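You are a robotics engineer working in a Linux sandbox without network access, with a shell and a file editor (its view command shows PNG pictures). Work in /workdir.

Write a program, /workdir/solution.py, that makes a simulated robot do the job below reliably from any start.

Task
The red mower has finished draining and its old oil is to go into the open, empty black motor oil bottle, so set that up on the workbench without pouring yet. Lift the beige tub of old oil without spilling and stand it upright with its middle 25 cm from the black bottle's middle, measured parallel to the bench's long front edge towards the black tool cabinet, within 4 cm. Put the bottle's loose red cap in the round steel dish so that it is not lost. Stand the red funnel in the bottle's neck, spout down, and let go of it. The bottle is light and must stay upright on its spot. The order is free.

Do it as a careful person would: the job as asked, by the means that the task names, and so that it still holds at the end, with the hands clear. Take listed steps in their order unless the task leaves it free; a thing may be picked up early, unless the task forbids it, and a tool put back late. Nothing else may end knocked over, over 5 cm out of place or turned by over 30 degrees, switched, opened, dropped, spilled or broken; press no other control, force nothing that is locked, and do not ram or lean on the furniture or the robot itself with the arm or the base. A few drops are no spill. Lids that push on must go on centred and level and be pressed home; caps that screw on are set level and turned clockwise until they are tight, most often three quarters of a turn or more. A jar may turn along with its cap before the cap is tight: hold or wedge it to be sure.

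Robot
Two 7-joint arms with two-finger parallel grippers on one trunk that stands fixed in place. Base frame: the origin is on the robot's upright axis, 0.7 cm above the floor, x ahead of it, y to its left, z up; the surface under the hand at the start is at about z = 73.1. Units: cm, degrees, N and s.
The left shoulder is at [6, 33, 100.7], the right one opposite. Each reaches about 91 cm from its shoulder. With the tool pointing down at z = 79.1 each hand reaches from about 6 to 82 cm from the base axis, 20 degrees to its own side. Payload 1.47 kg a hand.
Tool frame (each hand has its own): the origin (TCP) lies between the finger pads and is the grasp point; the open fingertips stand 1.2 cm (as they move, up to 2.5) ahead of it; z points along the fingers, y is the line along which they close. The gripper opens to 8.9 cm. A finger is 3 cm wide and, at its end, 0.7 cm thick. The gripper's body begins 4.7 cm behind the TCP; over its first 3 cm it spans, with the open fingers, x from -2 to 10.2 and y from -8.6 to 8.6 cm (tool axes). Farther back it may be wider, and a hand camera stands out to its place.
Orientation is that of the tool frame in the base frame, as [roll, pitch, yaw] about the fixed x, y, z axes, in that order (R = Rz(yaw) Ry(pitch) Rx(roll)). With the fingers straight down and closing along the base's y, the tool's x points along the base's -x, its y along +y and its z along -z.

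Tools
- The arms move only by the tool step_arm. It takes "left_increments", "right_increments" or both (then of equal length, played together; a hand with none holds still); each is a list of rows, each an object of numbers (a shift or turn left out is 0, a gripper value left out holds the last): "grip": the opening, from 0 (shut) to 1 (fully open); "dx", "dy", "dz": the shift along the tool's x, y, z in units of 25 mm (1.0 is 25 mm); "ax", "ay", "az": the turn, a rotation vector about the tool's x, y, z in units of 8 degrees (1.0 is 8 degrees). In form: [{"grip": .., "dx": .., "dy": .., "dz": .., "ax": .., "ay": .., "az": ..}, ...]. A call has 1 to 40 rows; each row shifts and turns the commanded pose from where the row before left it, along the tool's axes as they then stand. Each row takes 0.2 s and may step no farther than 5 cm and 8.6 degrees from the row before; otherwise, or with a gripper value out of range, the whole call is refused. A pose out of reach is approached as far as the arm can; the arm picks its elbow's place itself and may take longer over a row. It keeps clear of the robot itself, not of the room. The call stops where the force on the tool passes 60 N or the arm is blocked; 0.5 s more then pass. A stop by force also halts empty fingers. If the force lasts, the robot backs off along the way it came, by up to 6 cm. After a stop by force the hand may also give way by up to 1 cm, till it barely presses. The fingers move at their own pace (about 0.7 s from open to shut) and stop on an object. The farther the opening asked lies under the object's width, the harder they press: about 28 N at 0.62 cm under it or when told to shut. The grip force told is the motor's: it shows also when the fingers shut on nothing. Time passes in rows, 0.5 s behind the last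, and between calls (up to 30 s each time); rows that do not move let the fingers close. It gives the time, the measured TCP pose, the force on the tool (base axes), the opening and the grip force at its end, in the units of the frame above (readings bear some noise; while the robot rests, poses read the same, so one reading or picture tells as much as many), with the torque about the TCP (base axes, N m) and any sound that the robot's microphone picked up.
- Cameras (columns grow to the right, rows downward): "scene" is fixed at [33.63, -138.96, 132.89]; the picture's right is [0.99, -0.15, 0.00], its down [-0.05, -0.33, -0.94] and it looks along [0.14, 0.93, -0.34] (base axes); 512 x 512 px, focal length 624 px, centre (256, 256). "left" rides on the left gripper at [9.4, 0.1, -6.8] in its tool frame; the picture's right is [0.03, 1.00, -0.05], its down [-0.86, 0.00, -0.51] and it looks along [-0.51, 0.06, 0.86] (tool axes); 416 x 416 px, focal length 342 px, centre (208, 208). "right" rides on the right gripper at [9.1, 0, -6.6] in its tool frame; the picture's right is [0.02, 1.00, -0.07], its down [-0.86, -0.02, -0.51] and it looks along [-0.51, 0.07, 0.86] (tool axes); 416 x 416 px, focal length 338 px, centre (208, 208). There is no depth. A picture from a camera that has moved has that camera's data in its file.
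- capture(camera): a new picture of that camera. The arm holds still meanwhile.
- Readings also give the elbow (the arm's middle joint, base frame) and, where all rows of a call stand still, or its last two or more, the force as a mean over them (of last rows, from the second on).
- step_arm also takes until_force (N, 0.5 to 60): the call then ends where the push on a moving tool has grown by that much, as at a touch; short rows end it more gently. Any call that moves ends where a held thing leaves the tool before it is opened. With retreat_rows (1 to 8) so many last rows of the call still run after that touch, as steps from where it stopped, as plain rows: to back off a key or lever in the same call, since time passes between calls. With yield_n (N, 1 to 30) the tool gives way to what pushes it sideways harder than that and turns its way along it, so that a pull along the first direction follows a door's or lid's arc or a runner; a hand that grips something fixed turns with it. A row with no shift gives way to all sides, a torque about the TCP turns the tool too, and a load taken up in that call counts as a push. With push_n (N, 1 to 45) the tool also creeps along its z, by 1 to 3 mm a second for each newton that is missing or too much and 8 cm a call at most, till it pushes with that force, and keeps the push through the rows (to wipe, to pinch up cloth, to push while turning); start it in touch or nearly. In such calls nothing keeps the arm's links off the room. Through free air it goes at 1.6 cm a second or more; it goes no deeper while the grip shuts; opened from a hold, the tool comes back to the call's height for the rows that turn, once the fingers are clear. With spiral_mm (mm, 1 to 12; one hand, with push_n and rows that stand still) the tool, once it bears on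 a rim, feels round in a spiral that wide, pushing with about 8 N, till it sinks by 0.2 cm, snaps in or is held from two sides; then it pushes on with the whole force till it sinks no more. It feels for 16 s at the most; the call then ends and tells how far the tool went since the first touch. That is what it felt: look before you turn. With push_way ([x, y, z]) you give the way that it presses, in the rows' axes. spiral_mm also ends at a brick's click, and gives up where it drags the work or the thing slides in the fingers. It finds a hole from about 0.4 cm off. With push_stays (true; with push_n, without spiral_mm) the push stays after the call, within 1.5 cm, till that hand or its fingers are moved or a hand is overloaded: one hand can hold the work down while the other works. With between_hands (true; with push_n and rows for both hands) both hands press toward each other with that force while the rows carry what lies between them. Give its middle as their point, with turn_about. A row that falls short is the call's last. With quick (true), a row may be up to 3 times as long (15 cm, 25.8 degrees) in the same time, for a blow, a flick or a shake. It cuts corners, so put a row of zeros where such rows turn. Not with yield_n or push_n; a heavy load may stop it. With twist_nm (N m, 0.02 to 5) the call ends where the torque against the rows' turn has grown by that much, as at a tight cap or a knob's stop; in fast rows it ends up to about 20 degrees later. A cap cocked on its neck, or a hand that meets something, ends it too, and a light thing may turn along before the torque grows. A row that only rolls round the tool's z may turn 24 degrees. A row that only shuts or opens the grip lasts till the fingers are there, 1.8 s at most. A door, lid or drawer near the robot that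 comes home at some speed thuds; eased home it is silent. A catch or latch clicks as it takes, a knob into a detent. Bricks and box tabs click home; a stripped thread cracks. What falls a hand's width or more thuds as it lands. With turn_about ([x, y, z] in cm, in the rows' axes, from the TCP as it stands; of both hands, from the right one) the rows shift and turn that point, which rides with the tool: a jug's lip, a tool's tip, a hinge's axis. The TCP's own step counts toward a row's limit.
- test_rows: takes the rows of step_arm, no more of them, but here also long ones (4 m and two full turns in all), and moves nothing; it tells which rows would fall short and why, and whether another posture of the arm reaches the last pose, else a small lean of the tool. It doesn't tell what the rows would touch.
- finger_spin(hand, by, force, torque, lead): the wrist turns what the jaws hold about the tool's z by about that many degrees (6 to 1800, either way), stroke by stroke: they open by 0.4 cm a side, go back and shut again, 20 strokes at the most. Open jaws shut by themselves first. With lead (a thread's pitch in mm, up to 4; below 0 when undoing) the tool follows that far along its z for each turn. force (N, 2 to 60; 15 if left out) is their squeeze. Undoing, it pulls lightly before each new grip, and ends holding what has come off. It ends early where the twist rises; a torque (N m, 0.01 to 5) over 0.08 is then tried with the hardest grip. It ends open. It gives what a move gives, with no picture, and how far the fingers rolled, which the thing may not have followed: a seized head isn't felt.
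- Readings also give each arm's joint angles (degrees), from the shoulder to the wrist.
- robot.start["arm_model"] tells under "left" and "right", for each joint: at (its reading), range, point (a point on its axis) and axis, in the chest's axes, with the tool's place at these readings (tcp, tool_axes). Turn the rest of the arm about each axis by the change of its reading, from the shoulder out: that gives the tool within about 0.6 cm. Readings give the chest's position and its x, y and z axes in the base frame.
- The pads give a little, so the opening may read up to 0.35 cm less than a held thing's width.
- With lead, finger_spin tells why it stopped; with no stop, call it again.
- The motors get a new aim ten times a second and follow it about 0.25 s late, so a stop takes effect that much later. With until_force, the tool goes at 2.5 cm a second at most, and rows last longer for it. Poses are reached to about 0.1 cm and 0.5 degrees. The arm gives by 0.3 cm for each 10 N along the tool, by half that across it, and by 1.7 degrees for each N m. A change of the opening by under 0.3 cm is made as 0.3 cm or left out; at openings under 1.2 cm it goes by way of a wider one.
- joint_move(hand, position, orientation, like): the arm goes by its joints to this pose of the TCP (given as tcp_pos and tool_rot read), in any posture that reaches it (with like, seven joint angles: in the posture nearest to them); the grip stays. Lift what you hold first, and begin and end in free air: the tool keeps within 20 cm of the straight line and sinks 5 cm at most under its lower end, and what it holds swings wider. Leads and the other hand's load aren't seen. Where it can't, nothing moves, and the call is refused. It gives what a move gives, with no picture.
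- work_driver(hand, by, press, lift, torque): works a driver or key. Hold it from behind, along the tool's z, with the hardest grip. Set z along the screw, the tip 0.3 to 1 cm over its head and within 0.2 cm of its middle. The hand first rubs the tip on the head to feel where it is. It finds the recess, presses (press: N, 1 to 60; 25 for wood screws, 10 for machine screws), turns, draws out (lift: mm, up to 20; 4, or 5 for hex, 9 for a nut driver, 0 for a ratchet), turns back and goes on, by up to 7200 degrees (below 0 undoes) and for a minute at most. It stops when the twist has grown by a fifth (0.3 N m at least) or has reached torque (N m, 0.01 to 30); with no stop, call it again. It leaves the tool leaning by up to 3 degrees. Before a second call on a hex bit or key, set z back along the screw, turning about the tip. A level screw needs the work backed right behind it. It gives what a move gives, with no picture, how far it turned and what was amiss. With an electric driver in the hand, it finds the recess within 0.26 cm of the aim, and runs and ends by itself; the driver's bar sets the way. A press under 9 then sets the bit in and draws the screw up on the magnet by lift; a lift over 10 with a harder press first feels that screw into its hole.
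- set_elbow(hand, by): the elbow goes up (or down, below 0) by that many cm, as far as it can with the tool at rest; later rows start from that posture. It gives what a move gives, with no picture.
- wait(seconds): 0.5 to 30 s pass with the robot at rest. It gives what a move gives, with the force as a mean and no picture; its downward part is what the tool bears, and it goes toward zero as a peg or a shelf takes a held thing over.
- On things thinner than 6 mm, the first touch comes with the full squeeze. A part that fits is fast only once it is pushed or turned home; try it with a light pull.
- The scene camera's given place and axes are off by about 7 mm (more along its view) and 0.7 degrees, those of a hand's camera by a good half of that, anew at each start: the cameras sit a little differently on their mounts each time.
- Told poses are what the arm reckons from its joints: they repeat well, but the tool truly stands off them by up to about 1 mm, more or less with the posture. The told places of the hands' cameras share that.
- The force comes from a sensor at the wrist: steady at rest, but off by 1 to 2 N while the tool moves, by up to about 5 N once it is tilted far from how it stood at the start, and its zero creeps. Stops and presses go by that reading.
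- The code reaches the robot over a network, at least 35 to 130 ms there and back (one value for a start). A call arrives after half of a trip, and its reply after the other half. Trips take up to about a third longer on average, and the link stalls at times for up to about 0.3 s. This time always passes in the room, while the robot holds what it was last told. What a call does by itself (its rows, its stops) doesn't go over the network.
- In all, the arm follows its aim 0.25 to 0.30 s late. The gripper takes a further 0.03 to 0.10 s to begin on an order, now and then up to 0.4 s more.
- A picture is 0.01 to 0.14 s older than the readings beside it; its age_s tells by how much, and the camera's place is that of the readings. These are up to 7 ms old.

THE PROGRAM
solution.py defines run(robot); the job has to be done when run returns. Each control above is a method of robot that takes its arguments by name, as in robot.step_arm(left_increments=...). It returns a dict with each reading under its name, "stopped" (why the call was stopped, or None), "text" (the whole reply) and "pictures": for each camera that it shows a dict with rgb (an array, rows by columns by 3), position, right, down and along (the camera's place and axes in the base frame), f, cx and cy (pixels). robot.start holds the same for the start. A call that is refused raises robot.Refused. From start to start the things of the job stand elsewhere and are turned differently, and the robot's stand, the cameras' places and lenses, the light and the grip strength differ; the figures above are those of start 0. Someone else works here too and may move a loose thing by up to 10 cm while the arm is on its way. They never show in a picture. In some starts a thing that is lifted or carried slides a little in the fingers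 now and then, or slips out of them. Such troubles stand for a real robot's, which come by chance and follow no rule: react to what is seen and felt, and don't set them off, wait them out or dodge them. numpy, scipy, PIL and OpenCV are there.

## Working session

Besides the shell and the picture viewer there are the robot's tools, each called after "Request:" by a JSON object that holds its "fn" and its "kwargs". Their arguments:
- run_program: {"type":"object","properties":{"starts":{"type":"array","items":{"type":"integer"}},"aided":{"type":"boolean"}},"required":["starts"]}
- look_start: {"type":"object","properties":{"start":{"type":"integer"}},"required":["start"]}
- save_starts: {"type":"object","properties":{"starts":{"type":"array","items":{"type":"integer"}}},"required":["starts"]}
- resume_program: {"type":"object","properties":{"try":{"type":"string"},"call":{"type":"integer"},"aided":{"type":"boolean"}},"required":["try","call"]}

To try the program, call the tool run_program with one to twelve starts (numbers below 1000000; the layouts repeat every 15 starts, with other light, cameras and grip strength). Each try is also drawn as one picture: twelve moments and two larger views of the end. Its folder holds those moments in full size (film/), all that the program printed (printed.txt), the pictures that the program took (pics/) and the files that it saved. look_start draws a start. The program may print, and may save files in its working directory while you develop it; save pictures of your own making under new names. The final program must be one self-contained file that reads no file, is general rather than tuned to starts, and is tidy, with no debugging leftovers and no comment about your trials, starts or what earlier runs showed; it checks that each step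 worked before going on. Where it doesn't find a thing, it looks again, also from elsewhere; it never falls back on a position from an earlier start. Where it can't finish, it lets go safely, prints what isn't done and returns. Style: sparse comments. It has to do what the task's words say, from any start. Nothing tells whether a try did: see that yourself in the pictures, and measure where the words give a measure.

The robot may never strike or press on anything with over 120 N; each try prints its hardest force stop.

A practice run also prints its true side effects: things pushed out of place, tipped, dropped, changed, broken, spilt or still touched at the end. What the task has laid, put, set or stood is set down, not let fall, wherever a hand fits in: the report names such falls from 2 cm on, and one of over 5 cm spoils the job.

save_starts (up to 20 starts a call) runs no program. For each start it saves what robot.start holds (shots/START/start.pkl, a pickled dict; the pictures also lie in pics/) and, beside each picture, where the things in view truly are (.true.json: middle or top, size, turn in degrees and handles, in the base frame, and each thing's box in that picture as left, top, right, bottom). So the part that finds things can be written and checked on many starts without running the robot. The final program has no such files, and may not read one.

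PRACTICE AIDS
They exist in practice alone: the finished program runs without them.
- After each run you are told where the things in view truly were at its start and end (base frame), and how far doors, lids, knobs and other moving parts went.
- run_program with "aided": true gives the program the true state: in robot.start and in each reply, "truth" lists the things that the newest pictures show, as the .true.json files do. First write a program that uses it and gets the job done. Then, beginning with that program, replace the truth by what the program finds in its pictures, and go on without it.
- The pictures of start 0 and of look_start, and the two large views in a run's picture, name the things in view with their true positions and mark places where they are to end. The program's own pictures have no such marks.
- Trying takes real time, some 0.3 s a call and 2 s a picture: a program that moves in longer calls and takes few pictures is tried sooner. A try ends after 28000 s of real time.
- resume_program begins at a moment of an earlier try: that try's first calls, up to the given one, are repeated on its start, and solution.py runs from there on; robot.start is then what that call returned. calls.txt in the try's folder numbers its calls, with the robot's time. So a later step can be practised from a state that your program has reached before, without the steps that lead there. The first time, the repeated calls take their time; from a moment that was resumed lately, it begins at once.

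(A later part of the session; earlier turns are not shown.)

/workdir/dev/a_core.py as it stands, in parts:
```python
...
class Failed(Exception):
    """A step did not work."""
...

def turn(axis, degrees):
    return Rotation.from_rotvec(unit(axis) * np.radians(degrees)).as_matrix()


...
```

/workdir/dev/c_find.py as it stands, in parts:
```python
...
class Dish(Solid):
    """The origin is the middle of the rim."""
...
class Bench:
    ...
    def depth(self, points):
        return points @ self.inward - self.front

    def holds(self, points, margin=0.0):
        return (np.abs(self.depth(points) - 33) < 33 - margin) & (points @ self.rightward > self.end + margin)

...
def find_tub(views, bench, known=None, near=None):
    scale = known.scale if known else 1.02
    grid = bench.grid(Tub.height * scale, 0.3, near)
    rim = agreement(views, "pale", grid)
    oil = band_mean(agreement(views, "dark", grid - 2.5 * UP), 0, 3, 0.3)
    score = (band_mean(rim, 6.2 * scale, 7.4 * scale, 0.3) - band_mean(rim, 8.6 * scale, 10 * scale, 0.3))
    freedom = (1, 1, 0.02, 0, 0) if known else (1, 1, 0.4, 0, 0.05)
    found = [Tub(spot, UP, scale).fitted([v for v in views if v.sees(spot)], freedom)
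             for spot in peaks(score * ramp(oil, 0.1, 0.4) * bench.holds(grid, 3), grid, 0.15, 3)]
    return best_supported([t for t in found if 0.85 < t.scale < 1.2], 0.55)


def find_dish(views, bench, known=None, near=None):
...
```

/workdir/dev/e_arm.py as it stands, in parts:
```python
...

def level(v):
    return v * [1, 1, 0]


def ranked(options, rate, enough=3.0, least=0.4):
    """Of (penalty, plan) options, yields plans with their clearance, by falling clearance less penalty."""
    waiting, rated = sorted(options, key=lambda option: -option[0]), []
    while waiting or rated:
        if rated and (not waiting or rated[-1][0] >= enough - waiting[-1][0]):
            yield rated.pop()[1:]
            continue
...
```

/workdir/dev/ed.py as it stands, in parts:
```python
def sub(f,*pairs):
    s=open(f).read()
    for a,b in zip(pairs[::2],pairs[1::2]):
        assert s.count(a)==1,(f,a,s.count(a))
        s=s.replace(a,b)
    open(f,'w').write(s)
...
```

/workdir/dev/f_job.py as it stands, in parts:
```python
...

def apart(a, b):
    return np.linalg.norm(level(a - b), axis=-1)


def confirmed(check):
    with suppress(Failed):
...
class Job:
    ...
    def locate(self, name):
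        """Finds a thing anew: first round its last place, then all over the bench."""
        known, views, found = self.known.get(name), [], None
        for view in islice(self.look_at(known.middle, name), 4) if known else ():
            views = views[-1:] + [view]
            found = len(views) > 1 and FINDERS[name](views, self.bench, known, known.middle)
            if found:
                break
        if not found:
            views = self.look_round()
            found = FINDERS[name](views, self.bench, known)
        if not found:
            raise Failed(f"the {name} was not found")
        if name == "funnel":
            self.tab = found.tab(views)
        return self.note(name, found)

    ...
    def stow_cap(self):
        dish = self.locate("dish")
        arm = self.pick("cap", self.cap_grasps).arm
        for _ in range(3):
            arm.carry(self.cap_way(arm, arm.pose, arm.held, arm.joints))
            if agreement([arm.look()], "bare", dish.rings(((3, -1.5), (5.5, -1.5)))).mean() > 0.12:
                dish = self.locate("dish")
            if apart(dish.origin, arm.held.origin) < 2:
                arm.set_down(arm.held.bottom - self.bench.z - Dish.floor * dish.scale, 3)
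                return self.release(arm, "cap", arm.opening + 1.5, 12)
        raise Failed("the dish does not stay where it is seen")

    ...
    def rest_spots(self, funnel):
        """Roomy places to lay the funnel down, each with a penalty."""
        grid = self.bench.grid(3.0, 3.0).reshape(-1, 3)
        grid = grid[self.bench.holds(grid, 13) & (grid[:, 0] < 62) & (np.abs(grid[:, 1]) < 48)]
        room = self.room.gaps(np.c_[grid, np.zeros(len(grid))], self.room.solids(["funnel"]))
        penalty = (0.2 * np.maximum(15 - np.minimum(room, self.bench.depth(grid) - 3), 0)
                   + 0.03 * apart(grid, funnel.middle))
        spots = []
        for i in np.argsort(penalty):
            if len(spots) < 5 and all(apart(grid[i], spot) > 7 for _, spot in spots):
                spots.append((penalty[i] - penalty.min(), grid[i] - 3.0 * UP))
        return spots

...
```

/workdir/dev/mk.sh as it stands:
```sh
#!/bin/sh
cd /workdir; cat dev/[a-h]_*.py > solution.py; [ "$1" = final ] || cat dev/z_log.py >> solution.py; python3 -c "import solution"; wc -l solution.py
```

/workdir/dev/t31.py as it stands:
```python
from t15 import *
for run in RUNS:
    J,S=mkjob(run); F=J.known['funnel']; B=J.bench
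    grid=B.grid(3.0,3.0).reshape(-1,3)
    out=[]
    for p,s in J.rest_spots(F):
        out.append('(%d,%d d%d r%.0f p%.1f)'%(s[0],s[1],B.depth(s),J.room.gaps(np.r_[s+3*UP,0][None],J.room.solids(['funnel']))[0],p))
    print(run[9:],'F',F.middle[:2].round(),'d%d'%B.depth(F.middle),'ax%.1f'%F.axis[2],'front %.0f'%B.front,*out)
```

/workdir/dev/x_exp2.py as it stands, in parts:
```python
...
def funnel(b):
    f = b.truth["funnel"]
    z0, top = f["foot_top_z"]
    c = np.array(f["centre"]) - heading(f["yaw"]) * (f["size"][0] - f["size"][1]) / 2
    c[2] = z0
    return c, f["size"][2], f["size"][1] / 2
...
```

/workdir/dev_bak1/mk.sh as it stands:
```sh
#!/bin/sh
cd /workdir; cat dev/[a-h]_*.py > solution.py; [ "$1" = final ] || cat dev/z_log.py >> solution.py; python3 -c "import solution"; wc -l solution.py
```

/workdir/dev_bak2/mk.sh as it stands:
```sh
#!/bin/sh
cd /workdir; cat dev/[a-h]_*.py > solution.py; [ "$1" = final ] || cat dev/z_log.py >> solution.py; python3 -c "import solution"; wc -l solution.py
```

```bash
cd /workdir/dev && cp -r /workdir/dev /workdir/dev_bak3 && cat > /tmp/e.py <<'E'
from ed import *
sub('f_job.py',
'''def apart(a, b):
    return np.linalg.norm(level(a - b), axis=-1)


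''','',
'''        if not found:
            raise Failed(f"the {name} was not found")
''','''        if not found:
            if name in ("cap", "funnel"):
                self.room.things.pop(name, None)
            raise Failed(f"the {name} was not found")
''',
'''.mean() > 0.12:
                dish = self.locate("dish")
''','''.mean() > 0.14:
                with suppress(Failed):
                    dish = self.locate("dish")
''',
'''        """Roomy places to lay the funnel down, each with a penalty."""
''','''        """Roomy places to lay the funnel down, well back from the edge, each with a penalty."""
''',
'''        penalty = (0.2 * np.maximum(15 - np.minimum(room, self.bench.depth(grid) - 3), 0)
                   + 0.03 * apart(grid, funnel.middle))
''','''        penalty = (0.2 * np.maximum(15 - room, 0) + 0.12 * np.maximum(27 - self.bench.depth(grid), 0)
                   + 0.03 * apart(grid, funnel.middle))
''')
sub('e_arm.py','''def level(v):
    return v * [1, 1, 0]


''','')
sub('a_core.py','''def turn(axis, degrees):
''','''def level(v):
    return v * [1, 1, 0]


def apart(a, b):
    return np.linalg.norm(level(a - b), axis=-1)


def turn(axis, degrees):
''')
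sub('c_find.py','''bench.holds(grid, 3)
        found.append(Dish(''','''bench.holds(grid, 3)
        if known:
            score *= apart(grid, known.origin) < 15
        found.append(Dish(''')
E
PYTHONPATH=. python3 /tmp/e.py && python3 t31.py | cut -c1-130 && python3 t15.py; grep -n "Dish" ../runs/022_start130/log.txt | cut -c1-170
```

```text
0 F [ 38. -40.] d17 ax1.0 front 25 (47,-42 d26 r18 p0.0) (50,-33 d28 r16 p0.1) (56,-42 d35 r15 p0.2) (41,-36 d19 r22 p0.7) (38,-45
1 F [ 35. -34.] d13 ax1.0 front 23 (50,-33 d28 r18 p0.0) (50,-24 d28 r14 p0.2) (56,-39 d34 r14 p0.4) (41,-36 d19 r15 p0.6) (41,-27
2 F [ 29. -20.] d7 ax1.0 front 22 (50,-21 d28 r16 p0.0) (50,-12 d28 r16 p0.0) (50,-30 d28 r19 p0.1) (47,-3 d24 r15 p0.4) (59,-33 d
3 F [ 46. -23.] d25 ax1.0 front 22 (50,-27 d29 r15 p0.0) (50,-36 d29 r17 p0.2) (59,-39 d39 r15 p0.4) (41,-24 d20 r17 p0.8) (41,-33
4 F [ 35. -17.] d14 ax1.0 front 21 (50,-24 d28 r16 p0.0) (53,-33 d31 r15 p0.2) (41,-24 d19 r16 p0.7) (59,-39 d37 r14 p0.7) (53,-15
5 F [ 53. -12.] d30 ax1.0 front 22 (50,-18 d27 r15 p0.0) (53,-27 d29 r17 p0.3) (53,-9 d30 r11 p0.8) (56,24 d35 r15 p0.9) (44,-24 d
6 F [ 49. -29.] d24 ax1.0 front 21 (53,-27 d28 r16 p0.0) (50,-18 d26 r17 p0.2) (44,-27 d19 r17 p0.9) (59,-21 d35 r12 p0.9) (47,-9 
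7 F [ 31. -17.] d7 ax1.0 front 24 (50,-18 d27 r15 p0.0) (50,-27 d27 r18 p0.1) (56,-33 d34 r16 p0.3) (44,-12 d20 r18 p0.6) (44,-33 
8 F [ 40. -27.] d16 ax1.0 front 22 (50,-27 d26 r17 p0.0) (56,-33 d32 r15 p0.2) (50,-18 d27 r13 p0.5) (44,-33 d20 r16 p0.7) (41,-24
9 F [ 27. -34.] d6 ax1.0 front 20 (47,-21 d26 r16 p0.0) (41,-27 d20 r14 p0.6) (50,-12 d30 r12 p0.8) (56,-21 d35 r11 p1.0) (35,-21 
10 F [ 60. -26.] d26 ax1.0 front 31 (59,-24 d25 r15 p0.0) (56,-33 d21 r15 p0.6) (50,-24 d16 r17 p1.3) (59,-15 d26 r9 p1.4) (53,-42
11 F [ 37. -10.] d16 ax1.0 front 20 (47,-18 d26 r15 p0.0) (53,-24 d31 r14 p0.3) (41,-12 d20 r15 p0.5) (59,-30 d37 r14 p0.7) (38,-3
12 F [ 34. -15.] d7 ax1.0 front 26 (53,-24 d25 r17 p0.0) (47,-30 d19 r15 p0.7) (44,-18 d17 r16 p0.7) (56,-33 d28 r12 p0.7) (59,-18
13 F [ 31. -21.] d5 ax1.0 front 22 (53,-18 d28 r15 p0.0) (50,-9 d26 r17 p0.1) (50,0 d27 r14 p0.4) (44,-15 d19 r19 p0.7) (59,-24 d3
14 F [ 55. -34.] d20 ax1.0 front 33 (59,-24 d24 r18 p0.0) (59,-15 d25 r16 p0.2) (53,-30 d18 r14 p0.8) (50,-21 d16 r23 p1.2) (50,-1
0 | l yaw-80 lean0 0.1s h6 | r yaw-79 lean52 1.6s to [12  7] hd -125 | r yaw144 lean31 0.4s neck m5.0 0.1s | r yaw109 lean0 0.2s legs1 h3.5 m4.2
1 | r yaw-59 lean0 0.5s h6 | r yaw-59 lean51 5.8s to [15 10] hd -60 | r yaw-150 lean31 0.4s neck m5.0 0.2s | r yaw-50 lean0 0.2s legs1 h3.5 m3.3
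2 | l yaw-80 lean0 0.2s h6 | r yaw160 lean51 1.0s to [21  8] hd 114 | r yaw-154 lean31 0.3s neck m5.0 0.3s | r yaw-50 lean0 0.2s legs1 h3.5 m3.9
3 | l yaw-120 lean0 0.2s h6 | r yaw120 lean52 0.5s to [  4 -13] hd 119 | r yaw-149 lean31 0.3s neck m5.0 0.1s | r yaw-50 lean0 0.2s legs1 h3.5 m2.0
4 | l yaw-80 lean0 0.2s h6 | r yaw140 lean52 0.3s to [ 18 -16] hd 139 | r yaw-129 lean31 0.4s neck m5.0 0.1s | r yaw-69 lean0 0.3s legs1 h3.5 m3.9
5 | l yaw-80 lean0 0.2s h6 | r yaw79 lean52 0.6s to [  0 -15] hd 125 | r yaw-144 lean31 0.3s neck m5.0 0.2s | r yaw130 lean0 0.2s legs1 h3.5 m5.2
6 | l yaw140 lean19 1.0s h6 | r yaw160 lean51 0.7s to [4 2] hd 114 | r yaw-154 lean31 0.3s neck m5.0 0.3s | r yaw-30 lean0 0.3s legs1 h3.5 m3.2
7 | l yaw-59 lean0 0.2s h6 | r yaw99 lean52 0.7s to [19 -1] hd 100 | r yaw-169 lean31 0.3s neck m5.0 0.4s | r yaw-50 lean0 0.2s legs1 h3.5 m3.4
8 | l yaw-80 lean19 0.8s h6 | r yaw119 lean52 1.2s to [16 -6] hd 120 | r yaw-149 lean31 0.3s neck m5.0 0.3s | r yaw130 lean0 0.1s legs1 h3.5 m5.6
9 | l yaw-80 lean0 0.2s h6 | l yaw-120 lean51 5.3s to [20 13] hd 150 | r yaw-119 lean31 0.5s neck m5.0 0.3s | r yaw-50 lean0 0.2s legs1 h3.5 m3.8
10 | l yaw-59 lean0 0.4s h6 | r yaw-100 lean51 1.3s to [-4 -7] hd -99 | r yaw169 lean31 0.4s neck m5.0 0.2s | r yaw-50 lean11 0.9s legs2 h3.5 m3.4
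11 | l yaw-80 lean0 0.2s h6 | r yaw160 lean52 0.3s to [10 -8] hd 159 | r yaw-109 lean31 0.5s neck m5.0 0.1s | r yaw-50 lean0 0.2s legs1 h3.5 m3.5
12 | l yaw19 lean19 1.2s h6 | r yaw140 lean51 0.5s to [19 -9] hd 139 | r yaw-129 lean31 0.5s neck m5.0 0.2s | r yaw109 lean0 1.4s legs2 h3.5 m2.2
13 | l yaw-59 lean0 0.2s h6 | l yaw-139 lean51 1.4s to [22  3] hd 174 | r yaw-94 lean31 0.6s neck m5.0 0.2s | r yaw109 lean0 0.4s legs1 h3.5 m5.9
14 | l yaw-59 lean0 0.1s h6 | r yaw-60 lean51 0.7s to [ 4 10] hd -104 | r yaw164 lean31 0.4s neck m5.0 0.1s | r yaw89 lean24 2.1s legs1 h3.5 m7.0
36: 29  41.5    < note Dish([63.8  26.4  79.81] [0. 0. 1.] k1.01 s0.45) 0.0s ('TRUE', [63.9, 26.6, 77.7], 0)
46: 33  53.4      < note Dish([64.2  26.8  79.81] [0. 0. 1.] k1.01 s0.39) 0.0s ('TRUE', [63.9, 26.6, 77.7], 0)
81: 60 101.3      < note Dish([ 77.6  -36.9   79.81] [0. 0. 1.] k1.01 s0.25) 0.0s ('TRUE', [63.9, 26.6, 77.7], 0)
125: 93 156.5      < note Dish([63.5  26.4  79.81] [0. 0. 1.] k1.01 s0.34) 0.0s ('TRUE', [63.9, 26.6, 77.7], 0)
141:101 168.0     < note Dish([63.6  26.5  79.81] [0. 0. 1.] k1.01 s0.49) 0.0s ('TRUE', [63.9, 26.6, 77.7], 0)
284:188 327.6    < note Dish([64.3  26.9  79.81] [0. 0. 1.] k1.01 s0.49) 0.0s ('TRUE', [63.9, 26.6, 77.7], 0)
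```

```bash
cd /workdir && sh dev/mk.sh && cat dev/fails.sh
```

```text
1797 solution.py
#!/bin/sh
for d in /workdir/runs/$1_*; do echo "== $(basename $d)"; grep -E "FAILED|REFUSED|(stowed|seated|placed) False|heard|thud" $d/log.txt | sed 's/  */ /g' | cut -c1-${2:-130}; done
```

Request:
{"fn": "run_program", "kwargs": {"starts": [130,132,136,137,138,139,140,141,142,143,144,148], "aided": true}}

```text
start 130: the program ran to its end; ended at 255 s after 145 calls; force stops 0; side effects: none; picture: runs/024_start130/film.png
truly, at the start (base frame, cm): funnel middle [61.1, -26.7, 81.9], turned -55.0 degrees; motor oil bottle middle [53.2, -1.3, 86.8], turned -84.0 degrees; jack stand middle [96.2, 18.7, 87.9], turned -104.0 degrees; lid middle [40.2, 4.7, 76.7], turned -84.0 degrees; steel parts dish middle [63.9, 26.6, 77.7], turned 129.0 degrees; plastic tub middle [83.9, -16.7, 80.2], turned -101.0 degrees; workbench top top [70.1, -30.9, 75.6], turned -84.0 degrees
truly, at the end (base frame, cm): funnel middle [52.8, -0.1, 98.3], turned 114.0 degrees; motor oil bottle middle [53.2, -1.0, 86.8], turned -84.0 degrees; jack stand middle [96.2, 18.7, 87.9], turned -104.0 degrees; lid middle [64.1, 26.8, 78.1], turned -85.0 degrees; steel parts dish middle [63.9, 26.6, 77.7], turned 129.0 degrees; plastic tub middle [56.3, -26.7, 80.2], turned -106.0 degrees; workbench top top [70.1, -30.9, 75.6], turned -84.0 degrees
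truly, parts that move: red mower rear right wheel turns from 0 (shut) to 360 (open) degrees: -0 at the start, -0 to -0 on the way, -0 at the end; jack stand post slides from 0 (shut) to 132 (open) mm: 26 at the start, 26 to 26 on the way, 26 at the end; red mower front right wheel turns from 0 (shut) to 360 (open) degrees: -0 at the start, -0 to -0 on the way, -0 at the end

start 132: the program ran to its end; ended at 251 s after 147 calls; force stops 0; side effects: none; picture: runs/024_start132/film.png
truly, at the start (base frame, cm): funnel middle [35.2, -14.4, 79.9], turned 8.0 degrees; motor oil bottle middle [44.1, 6.0, 84.7], turned -88.0 degrees; jack stand middle [90.4, 23.0, 85.8], turned -108.0 degrees; lid middle [33.6, 12.5, 74.9], turned -84.0 degrees; steel parts dish middle [54.4, 27.6, 75.9], turned 91.0 degrees; plastic tub middle [74.1, -9.0, 78.1], turned -91.0 degrees; workbench top top [61.8, -23.4, 73.9], turned -88.0 degrees; lid middle [57.1, -3.6, 88.7], turned -144.0 degrees
truly, at the end (base frame, cm): funnel middle [45.0, 6.3, 96.0], turned 21.0 degrees; motor oil bottle middle [44.1, 6.0, 84.7], turned -88.0 degrees; jack stand middle [90.4, 23.0, 85.8], turned -108.0 degrees; lid middle [54.5, 27.4, 76.3], turned -84.0 degrees; steel parts dish middle [54.4, 27.6, 75.9], turned 91.0 degrees; plastic tub middle [44.6, -19.2, 78.1], turned -89.0 degrees; workbench top top [61.8, -23.4, 73.9], turned -88.0 degrees; lid middle [49.7, 47.6, 88.7], turned 121.0 degrees; chain lube can middle [49.7, 47.6, 81.7], turned 121.0 degrees
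truly, parts that move: red mower rear right wheel turns from 0 (shut) to 360 (open) degrees: -0 at the start, -0 to -0 on the way, -0 at the end; red mower front right wheel turns from 0 (shut) to 360 (open) degrees: -0 at the start, -0 to -0 on the way, -0 at the end; jack stand release lever turns from 0 (shut) to 48 (open) degrees: -0 at the start, -0 to -0 on the way, -0 at the end; jack stand post slides from 0 (shut) to 129 (open) mm: 25.3 at the start, 25.3 to 25.3 on the way, 25.3 at the end; red mower oil drain boss slides from 0 (shut) to 0 (open) mm: 0 at the start, 0 to 0 on the way, 0 at the end; red mower crankshaft hub turns from 0 (shut) to 360 (open) degrees: -0 at the start, -0 to -0 on the way, -0 at the end

start 136: the program ran to its end; ended at 296 s after 169 calls; force stops 0; side effects: none; picture: runs/024_start136/film.png
truly, at the start (base frame, cm): funnel middle [34.0, -33.4, 80.8], turned 150.0 degrees; motor oil bottle middle [44.3, -1.1, 85.6], turned -93.0 degrees; jack stand middle [88.5, 12.2, 86.6], turned -113.0 degrees; lid middle [31.8, 6.0, 75.8], turned -98.0 degrees; steel parts dish middle [32.4, 32.3, 76.7], turned 113.0 degrees; plastic tub middle [71.0, -20.1, 78.9], turned -109.0 degrees; workbench top top [55.8, -31.8, 74.7], turned -93.0 degrees
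truly, at the end (base frame, cm): funnel middle [44.2, -2.2, 96.8], turned -94.0 degrees; motor oil bottle middle [44.2, -1.3, 85.6], turned -93.0 degrees; jack stand middle [88.5, 12.2, 86.6], turned -113.0 degrees; lid middle [32.4, 32.2, 77.1], turned -98.0 degrees; steel parts dish middle [32.4, 32.3, 76.7], turned 113.0 degrees; plastic tub middle [43.0, -25.8, 78.9], turned -112.0 degrees; workbench top top [55.8, -31.8, 74.7], turned -93.0 degrees; paint can middle [29.6, -57.8, 82.4], turned -132.0 degrees
truly, parts that move: red mower rear right wheel turns from 0 (shut) to 360 (open) degrees: -0 at the start, -0 to -0 on the way, -0 at the end; red mower front right wheel turns from 0 (shut) to 360 (open) degrees: -0 at the start, -0 to -0 on the way, -0 at the end; jack stand release lever turns from 0 (shut) to 48 (open) degrees: -0 at the start, -0 to -0 on the way, -0 at the end; jack stand post slides from 0 (shut) to 129 (open) mm: 25.4 at the start, 25.4 to 25.4 on the way, 25.4 at the end

start 137: the program ran to its end; ended at 648 s after 386 calls; force stops 0; side effects: none; picture: runs/024_start137/film.png
truly, at the start (base frame, cm): funnel middle [28.9, -18.9, 84.4], turned 90.0 degrees; motor oil bottle middle [65.8, 1.9, 89.5], turned -92.0 degrees; jack stand middle [91.4, 16.9, 90.6], turned -112.0 degrees; lid middle [31.4, 10.0, 79.1], turned -90.0 degrees; steel parts dish middle [39.6, 33.4, 80.2], turned -166.0 degrees; plastic tub middle [73.2, -16.2, 82.7], turned -104.0 degrees; workbench top top [57.7, -29.8, 78.0], turned -92.0 degrees
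truly, at the end (base frame, cm): funnel middle [66.6, 2.9, 101.3], turned 58.0 degrees; motor oil bottle middle [66.1, 2.0, 89.5], turned -92.0 degrees; jack stand middle [91.4, 16.9, 90.6], turned -112.0 degrees; lid middle [39.9, 33.3, 80.6], turned -90.0 degrees; steel parts dish middle [39.6, 33.4, 80.2], turned -166.0 degrees; plastic tub middle [64.8, -23.3, 82.7], turned -103.0 degrees; workbench top top [57.7, -29.8, 78.0], turned -92.0 degrees; paint can middle [62.2, 35.1, 86.4], turned -68.0 degrees
truly, parts that move: red mower rear right wheel turns from 0 (shut) to 360 (open) degrees: -0 at the start, -0 to -0 on the way, -0 at the end; jack stand post slides from 0 (shut) to 136 (open) mm: 26.7 at the start, 26.7 to 26.7 on the way, 26.7 at the end; red mower front right wheel turns from 0 (shut) to 360 (open) degrees: -0 at the start, -0 to -0 on the way, -0 at the end; jack stand release lever turns from 0 (shut) to 48 (open) degrees: -0 at the start, -0 to -0 on the way, -0 at the end; red mower crankshaft hub turns from 0 (shut) to 360 (open) degrees: -0 at the start, -0 to -0 on the way, -0 at the end

start 138: the program ran to its end; ended at 278 s after 159 calls; force stops 0; side effects: none; picture: runs/024_start138/film.png
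truly, at the start (base frame, cm): funnel middle [45.2, -22.8, 84.7], turned -176.0 degrees; motor oil bottle middle [71.2, -3.6, 89.7], turned -94.0 degrees; jack stand middle [90.6, 12.4, 90.8], turned -114.0 degrees; lid middle [30.6, 8.8, 79.5], turned -96.0 degrees; steel parts dish middle [37.3, 20.8, 80.5], turned 104.0 degrees; plastic tub middle [71.8, -19.9, 82.9], turned -106.0 degrees; workbench top top [56.0, -33.0, 78.3], turned -94.0 degrees; lid middle [56.3, -9.3, 93.9], turned -6.0 degrees; chain lube can middle [56.3, -9.3, 86.6], turned -6.0 degrees
truly, at the end (base frame, cm): funnel middle [71.7, -4.4, 101.4], turned -59.0 degrees; motor oil bottle middle [71.2, -3.6, 89.7], turned -94.0 degrees; jack stand middle [90.6, 12.4, 90.8], turned -114.0 degrees; lid middle [37.8, 20.8, 80.9], turned -96.0 degrees; steel parts dish middle [37.3, 20.8, 80.5], turned 104.0 degrees; plastic tub middle [69.3, -28.8, 82.9], turned -105.0 degrees; workbench top top [56.0, -33.0, 78.3], turned -94.0 degrees
truly, parts that move: red mower rear right wheel turns from 0 (shut) to 360 (open) degrees: -0 at the start, -0 to -0 on the way, -0 at the end; red mower front right wheel turns from 0 (shut) to 360 (open) degrees: -0 at the start, -0 to -0 on the way, -0 at the end; jack stand release lever turns from 0 (shut) to 48 (open) degrees: -0 at the start, -0 to -0 on the way, -0 at the end; jack stand post slides from 0 (shut) to 134 (open) mm: 26.5 at the start, 26.5 to 26.5 on the way, 26.5 at the end; red mower oil drain boss slides from 0 (shut) to 0 (open) mm: 0 at the start, 0 to 0 on the way, 0 at the end; red mower crankshaft hub turns from 0 (shut) to 360 (open) degrees: -0 at the start, -0 to -0 on the way, -0 at the end

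start 139: the program ran to its end; ended at 241 s after 144 calls; force stops 0; side effects: none; picture: runs/024_start139/film.png
truly, at the start (base frame, cm): funnel middle [34.4, -17.5, 79.8], turned -167.0 degrees; motor oil bottle middle [42.6, -2.0, 84.6], turned -89.0 degrees; jack stand middle [85.5, 15.7, 85.6], turned -109.0 degrees; lid middle [28.8, 7.4, 74.7], turned -86.0 degrees; steel parts dish middle [51.9, 30.8, 75.7], turned -135.0 degrees; plastic tub middle [71.2, -16.5, 77.9], turned -107.0 degrees; workbench top top [55.7, -30.3, 73.7], turned -89.0 degrees; lid middle [62.2, -0.3, 90.5], turned 9.0 degrees
truly, at the end (base frame, cm): funnel middle [42.6, -3.0, 95.8], turned -89.0 degrees; motor oil bottle middle [42.6, -2.0, 84.6], turned -89.0 degrees; jack stand middle [85.5, 15.7, 85.6], turned -109.0 degrees; lid middle [51.9, 30.6, 76.1], turned -86.0 degrees; steel parts dish middle [51.9, 30.8, 75.7], turned -135.0 degrees; plastic tub middle [42.9, -27.1, 77.9], turned -106.0 degrees; workbench top top [55.7, -30.3, 73.7], turned -89.0 degrees; paint can middle [35.1, -48.6, 81.4], turned -137.0 degrees
truly, parts that move: red mower rear right wheel turns from 0 (shut) to 360 (open) degrees: -0 at the start, -0 to -0 on the way, -0 at the end; jack stand post slides from 0 (shut) to 129 (open) mm: 25.4 at the start, 25.4 to 25.4 on the way, 25.4 at the end; jack stand release lever turns from 0 (shut) to 48 (open) degrees: -0 at the start, -0 to -0 on the way, -0 at the end; red mower front right wheel turns from 0 (shut) to 360 (open) degrees: -0 at the start, -0 to -0 on the way, -0 at the end; red mower trailing shield turns from 0 (shut) to 80 (open) degrees: -0 at the start, -0 to -0 on the way, -0 at the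 end; red mower crankshaft hub turns from 0 (shut) to 360 (open) degrees: 0 at the start, 0 to 0 on the way, 0 at the end

start 140: the program ran to its end; ended at 245 s after 145 calls; force stops 0; side effects: none; picture: runs/024_start140/film.png
truly, at the start (base frame, cm): funnel middle [52.2, -11.2, 81.1], turned 135.0 degrees; motor oil bottle middle [45.7, 6.0, 85.9], turned -87.0 degrees; jack stand middle [85.3, 23.5, 87.0], turned -107.0 degrees; lid middle [30.1, 12.1, 76.1], turned -85.0 degrees; steel parts dish middle [41.1, 44.7, 77.1], turned -165.0 degrees; plastic tub middle [70.8, -10.6, 79.4], turned -101.0 degrees; workbench top top [57.6, -23.8, 75.0], turned -87.0 degrees
truly, at the end (base frame, cm): funnel middle [45.8, 4.6, 97.2], turned -86.0 degrees; motor oil bottle middle [45.7, 5.6, 85.9], turned -86.0 degrees; jack stand middle [85.3, 23.5, 87.0], turned -107.0 degrees; lid middle [41.0, 44.5, 77.5], turned -84.0 degrees; steel parts dish middle [41.1, 44.7, 77.1], turned -165.0 degrees; plastic tub middle [47.2, -19.1, 79.4], turned -102.0 degrees; workbench top top [57.6, -23.8, 75.0], turned -87.0 degrees
truly, parts that move: red mower rear right wheel turns from 0 (shut) to 360 (open) degrees: -0 at the start, -0 to -0 on the way, -0 at the end; jack stand post slides from 0 (shut) to 129 (open) mm: 25.4 at the start, 25.4 to 25.4 on the way, 25.4 at the end; jack stand release lever turns from 0 (shut) to 48 (open) degrees: -0 at the start, -0 to -0 on the way, -0 at the end; red mower front right wheel turns from 0 (shut) to 360 (open) degrees: -0 at the start, -0 to -0 on the way, -0 at the end; red mower crankshaft hub turns from 0 (shut) to 360 (open) degrees: 0 at the start, 0 to 0 on the way, 0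 at the end

start 141: the program ran to its end; ended at 285 s after 174 calls; force stops 0; side effects: none; picture: runs/024_start141/film.png
truly, at the start (base frame, cm): funnel middle [48.8, -27.8, 84.1], turned 84.0 degrees; motor oil bottle middle [56.2, 8.7, 89.1], turned -84.0 degrees; jack stand middle [86.4, 27.9, 90.2], turned -104.0 degrees; lid middle [28.5, 13.9, 78.8], turned -87.0 degrees; steel parts dish middle [29.6, 34.3, 79.8], turned -47.0 degrees; plastic tub middle [72.3, -7.8, 82.1], turned -93.0 degrees; workbench top top [59.9, -23.0, 77.7], turned -84.0 degrees; kitchen roll middle [52.1, 39.8, 89.4], turned 5.0 degrees
truly, at the end (base frame, cm): funnel middle [56.7, 7.8, 100.9], turned -62.0 degrees; motor oil bottle middle [56.2, 8.7, 89.1], turned -84.0 degrees; jack stand middle [86.4, 27.9, 90.2], turned -104.0 degrees; lid middle [29.6, 34.4, 80.2], turned -92.0 degrees; steel parts dish middle [29.6, 34.3, 79.8], turned -47.0 degrees; plastic tub middle [58.8, -16.4, 82.1], turned -94.0 degrees; workbench top top [59.9, -23.0, 77.7], turned -84.0 degrees; kitchen roll middle [52.1, 39.8, 89.4], turned 5.0 degrees; red mower rear right wheel middle [85.2, 34.6, 121.4], turned to -0.0 degrees (shut 0.0, open 360.0)
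truly, parts that move: red mower rear right wheel turns from 0 (shut) to 360 (open) degrees: -0 at the start, -0 to -0 on the way, -0 at the end; jack stand post slides from 0 (shut) to 135 (open) mm: 26.6 at the start, 26.6 to 26.6 on the way, 26.6 at the end; jack stand release lever turns from 0 (shut) to 48 (open) degrees: -0 at the start, -0 to -0 on the way, -0 at the end; red mower front right wheel turns from 0 (shut) to 360 (open) degrees: -0 at the start, -0 to -0 on the way, -0 at the end

start 142: the program ran to its end; ended at 244 s after 145 calls; force stops 0; side effects: none; picture: runs/024_start142/film.png
truly, at the start (base frame, cm): funnel middle [29.7, -17.1, 79.4], turned 158.0 degrees; motor oil bottle middle [61.9, 2.0, 84.2], turned -94.0 degrees; jack stand middle [89.9, 16.4, 85.3], turned -114.0 degrees; lid middle [32.5, 11.6, 74.4], turned -99.0 degrees; steel parts dish middle [48.2, 36.2, 75.4], turned -134.0 degrees; plastic tub middle [71.8, -14.5, 77.6], turned -106.0 degrees; workbench top top [56.7, -27.0, 73.3], turned -94.0 degrees
truly, at the end (base frame, cm): funnel middle [62.3, 1.1, 95.4], turned -65.0 degrees; motor oil bottle middle [61.9, 1.9, 84.2], turned -94.0 degrees; jack stand middle [89.9, 16.4, 85.3], turned -114.0 degrees; lid middle [48.2, 36.0, 75.8], turned -99.0 degrees; steel parts dish middle [48.2, 36.2, 75.4], turned -134.0 degrees; plastic tub middle [60.4, -23.0, 77.6], turned -104.0 degrees; workbench top top [56.7, -27.0, 73.3], turned -94.0 degrees
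truly, parts that move: red mower rear right wheel turns from 0 (shut) to 360 (open) degrees: -0 at the start, -0 to -0 on the way, -0 at the end; red mower front right wheel turns from 0 (shut) to 360 (open) degrees: -0 at the start, -0 to -0 on the way, -0 at the end; jack stand release lever turns from 0 (shut) to 48 (open) degrees: -0 at the start, -0 to -0 on the way, -0 at the end; jack stand post slides from 0 (shut) to 129 (open) mm: 25.3 at the start, 25.3 to 25.3 on the way, 25.3 at the end

start 143: the program ran to its end; ended at 263 s after 156 calls; force stops 0; side effects: none; picture: runs/024_start143/film.png
truly, at the start (base frame, cm): funnel middle [39.1, -26.6, 80.6], turned 157.0 degrees; motor oil bottle middle [49.0, 1.3, 85.4], turned -88.0 degrees; jack stand middle [86.7, 17.9, 86.4], turned -108.0 degrees; lid middle [31.1, 7.6, 75.6], turned -94.0 degrees; steel parts dish middle [32.3, 37.6, 76.5], turned -161.0 degrees; plastic tub middle [71.0, -15.9, 78.8], turned -97.0 degrees; workbench top top [57.6, -28.5, 74.5], turned -88.0 degrees; paint can middle [52.8, 31.5, 82.2], turned -15.0 degrees
truly, at the end (base frame, cm): funnel middle [48.2, 1.9, 96.6], turned 150.0 degrees; motor oil bottle middle [49.1, 1.4, 85.4], turned -89.0 degrees; jack stand middle [86.7, 17.9, 86.4], turned -108.0 degrees; lid middle [32.4, 37.6, 76.9], turned -94.0 degrees; steel parts dish middle [32.3, 37.6, 76.5], turned -161.0 degrees; plastic tub middle [49.8, -23.7, 78.8], turned -98.0 degrees; workbench top top [57.6, -28.5, 74.5], turned -88.0 degrees
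truly, parts that move: red mower rear right wheel turns from 0 (shut) to 360 (open) degrees: -0 at the start, -0 to -0 on the way, -0 at the end; jack stand post slides from 0 (shut) to 129 (open) mm: 25.4 at the start, 25.4 to 25.4 on the way, 25.4 at the end; jack stand release lever turns from 0 (shut) to 48 (open) degrees: -0 at the start, -0 to -0 on the way, -0 at the end; red mower front right wheel turns from 0 (shut) to 360 (open) degrees: -0 at the start, -0 to -0 on the way, -0 at the end; red mower oil drain boss slides from 0 (shut) to 0 (open) mm: 0 at the start, 0 to 0 on the way, 0 at the end; red mower crankshaft hub turns from 0 (shut) to 360 (open) degrees: -0 at the start, -0 to -0 on the way, -0 at the end

start 144: the program ran to its end; ended at 241 s after 146 calls; force stops 0; side effects: none; picture: runs/024_start144/film.png
truly, at the start (base frame, cm): funnel middle [27.2, -34.8, 80.4], turned -79.0 degrees; motor oil bottle middle [54.2, 9.2, 85.2], turned -89.0 degrees; jack stand middle [83.7, 24.4, 86.2], turned -109.0 degrees; lid middle [28.3, 14.0, 75.3], turned -87.0 degrees; steel parts dish middle [36.9, 2.9, 76.3], turned 25.0 degrees; plastic tub middle [69.3, -8.5, 78.8], turned -104.0 degrees; workbench top top [54.6, -21.9, 74.3], turned -89.0 degrees; lid middle [40.8, -49.5, 91.1], turned 131.0 degrees
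truly, at the end (base frame, cm): funnel middle [54.7, 8.4, 96.4], turned -59.0 degrees; motor oil bottle middle [54.2, 9.2, 85.2], turned -89.0 degrees; jack stand middle [83.7, 24.4, 86.2], turned -109.0 degrees; lid middle [37.2, 2.9, 76.7], turned -87.0 degrees; steel parts dish middle [36.9, 2.9, 76.3], turned 25.0 degrees; plastic tub middle [54.8, -15.9, 78.8], turned -103.0 degrees; workbench top top [54.6, -21.9, 74.3], turned -89.0 degrees; lid middle [40.8, -49.5, 91.1], turned 131.0 degrees; lid middle [49.7, 32.4, 89.2], turned -96.0 degrees; spray can middle [40.8, -49.5, 83.0], turned 131.0 degrees; red mower rear right wheel middle [83.1, 30.8, 115.9], turned to 0.0 degrees (shut 0.0, open 360.0)
truly, parts that move: red mower rear right wheel turns from 0 (shut) to 360 (open) degrees: 0 at the start, 0 to 0 on the way, 0 at the end; red mower front right wheel turns from 0 (shut) to 360 (open) degrees: 0 at the start, 0 to 0 on the way, 0 at the end; jack stand post slides from 0 (shut) to 129 (open) mm: 25.4 at the start, 25.4 to 25.4 on the way, 25.4 at the end; jack stand release lever turns from 0 (shut) to 48 (open) degrees: -0 at the start, -0 to -0 on the way, -0 at the end

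start 148: the program ran to its end; ended at 253 s after 147 calls; force stops 0; side effects: none; picture: runs/024_start148/film.png
truly, at the start (base frame, cm): funnel middle [31.7, -21.3, 82.9], turned -44.0 degrees; motor oil bottle middle [61.6, 15.2, 87.8], turned -83.0 degrees; jack stand middle [85.5, 32.7, 88.9], turned -103.0 degrees; lid middle [29.7, 17.7, 77.7], turned -83.0 degrees; steel parts dish middle [41.7, 47.9, 78.7], turned 142.0 degrees; plastic tub middle [73.1, -1.9, 81.0], turned -95.0 degrees; workbench top top [60.3, -17.3, 76.6], turned -83.0 degrees
truly, at the end (base frame, cm): funnel middle [62.4, 14.8, 99.4], turned -31.0 degrees; motor oil bottle middle [61.6, 15.3, 87.8], turned -83.0 degrees; jack stand middle [85.5, 32.7, 88.9], turned -103.0 degrees; lid middle [41.9, 47.7, 79.1], turned -83.0 degrees; steel parts dish middle [41.7, 47.9, 78.7], turned 142.0 degrees; plastic tub middle [64.2, -9.6, 81.0], turned -94.0 degrees; workbench top top [60.3, -17.3, 76.6], turned -83.0 degrees; lid middle [50.4, -37.9, 91.9], turned 22.0 degrees; chain lube can middle [50.4, -37.9, 84.7], turned 22.0 degrees; red mower rear right wheel middle [84.3, 39.2, 119.3], turned to -0.0 degrees (shut 0.0, open 360.0)
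truly, parts that move: red mower rear right wheel turns from 0 (shut) to 360 (open) degrees: -0 at the start, -0 to -0 on the way, -0 at the end; jack stand post slides from 0 (shut) to 132 (open) mm: 26 at the start, 26 to 26 on the way, 26 at the end; jack stand release lever turns from 0 (shut) to 48 (open) degrees: -0 at the start, -0 to -0 on the way, -0 at the end; red mower front right wheel turns from 0 (shut) to 360 (open) degrees: -0 at the start, -0 to -0 on the way, -0 at the end; red mower crankshaft hub turns from 0 (shut) to 360 (open) degrees: 0 at the start, 0 to 0 on the way, 0 at the end
```

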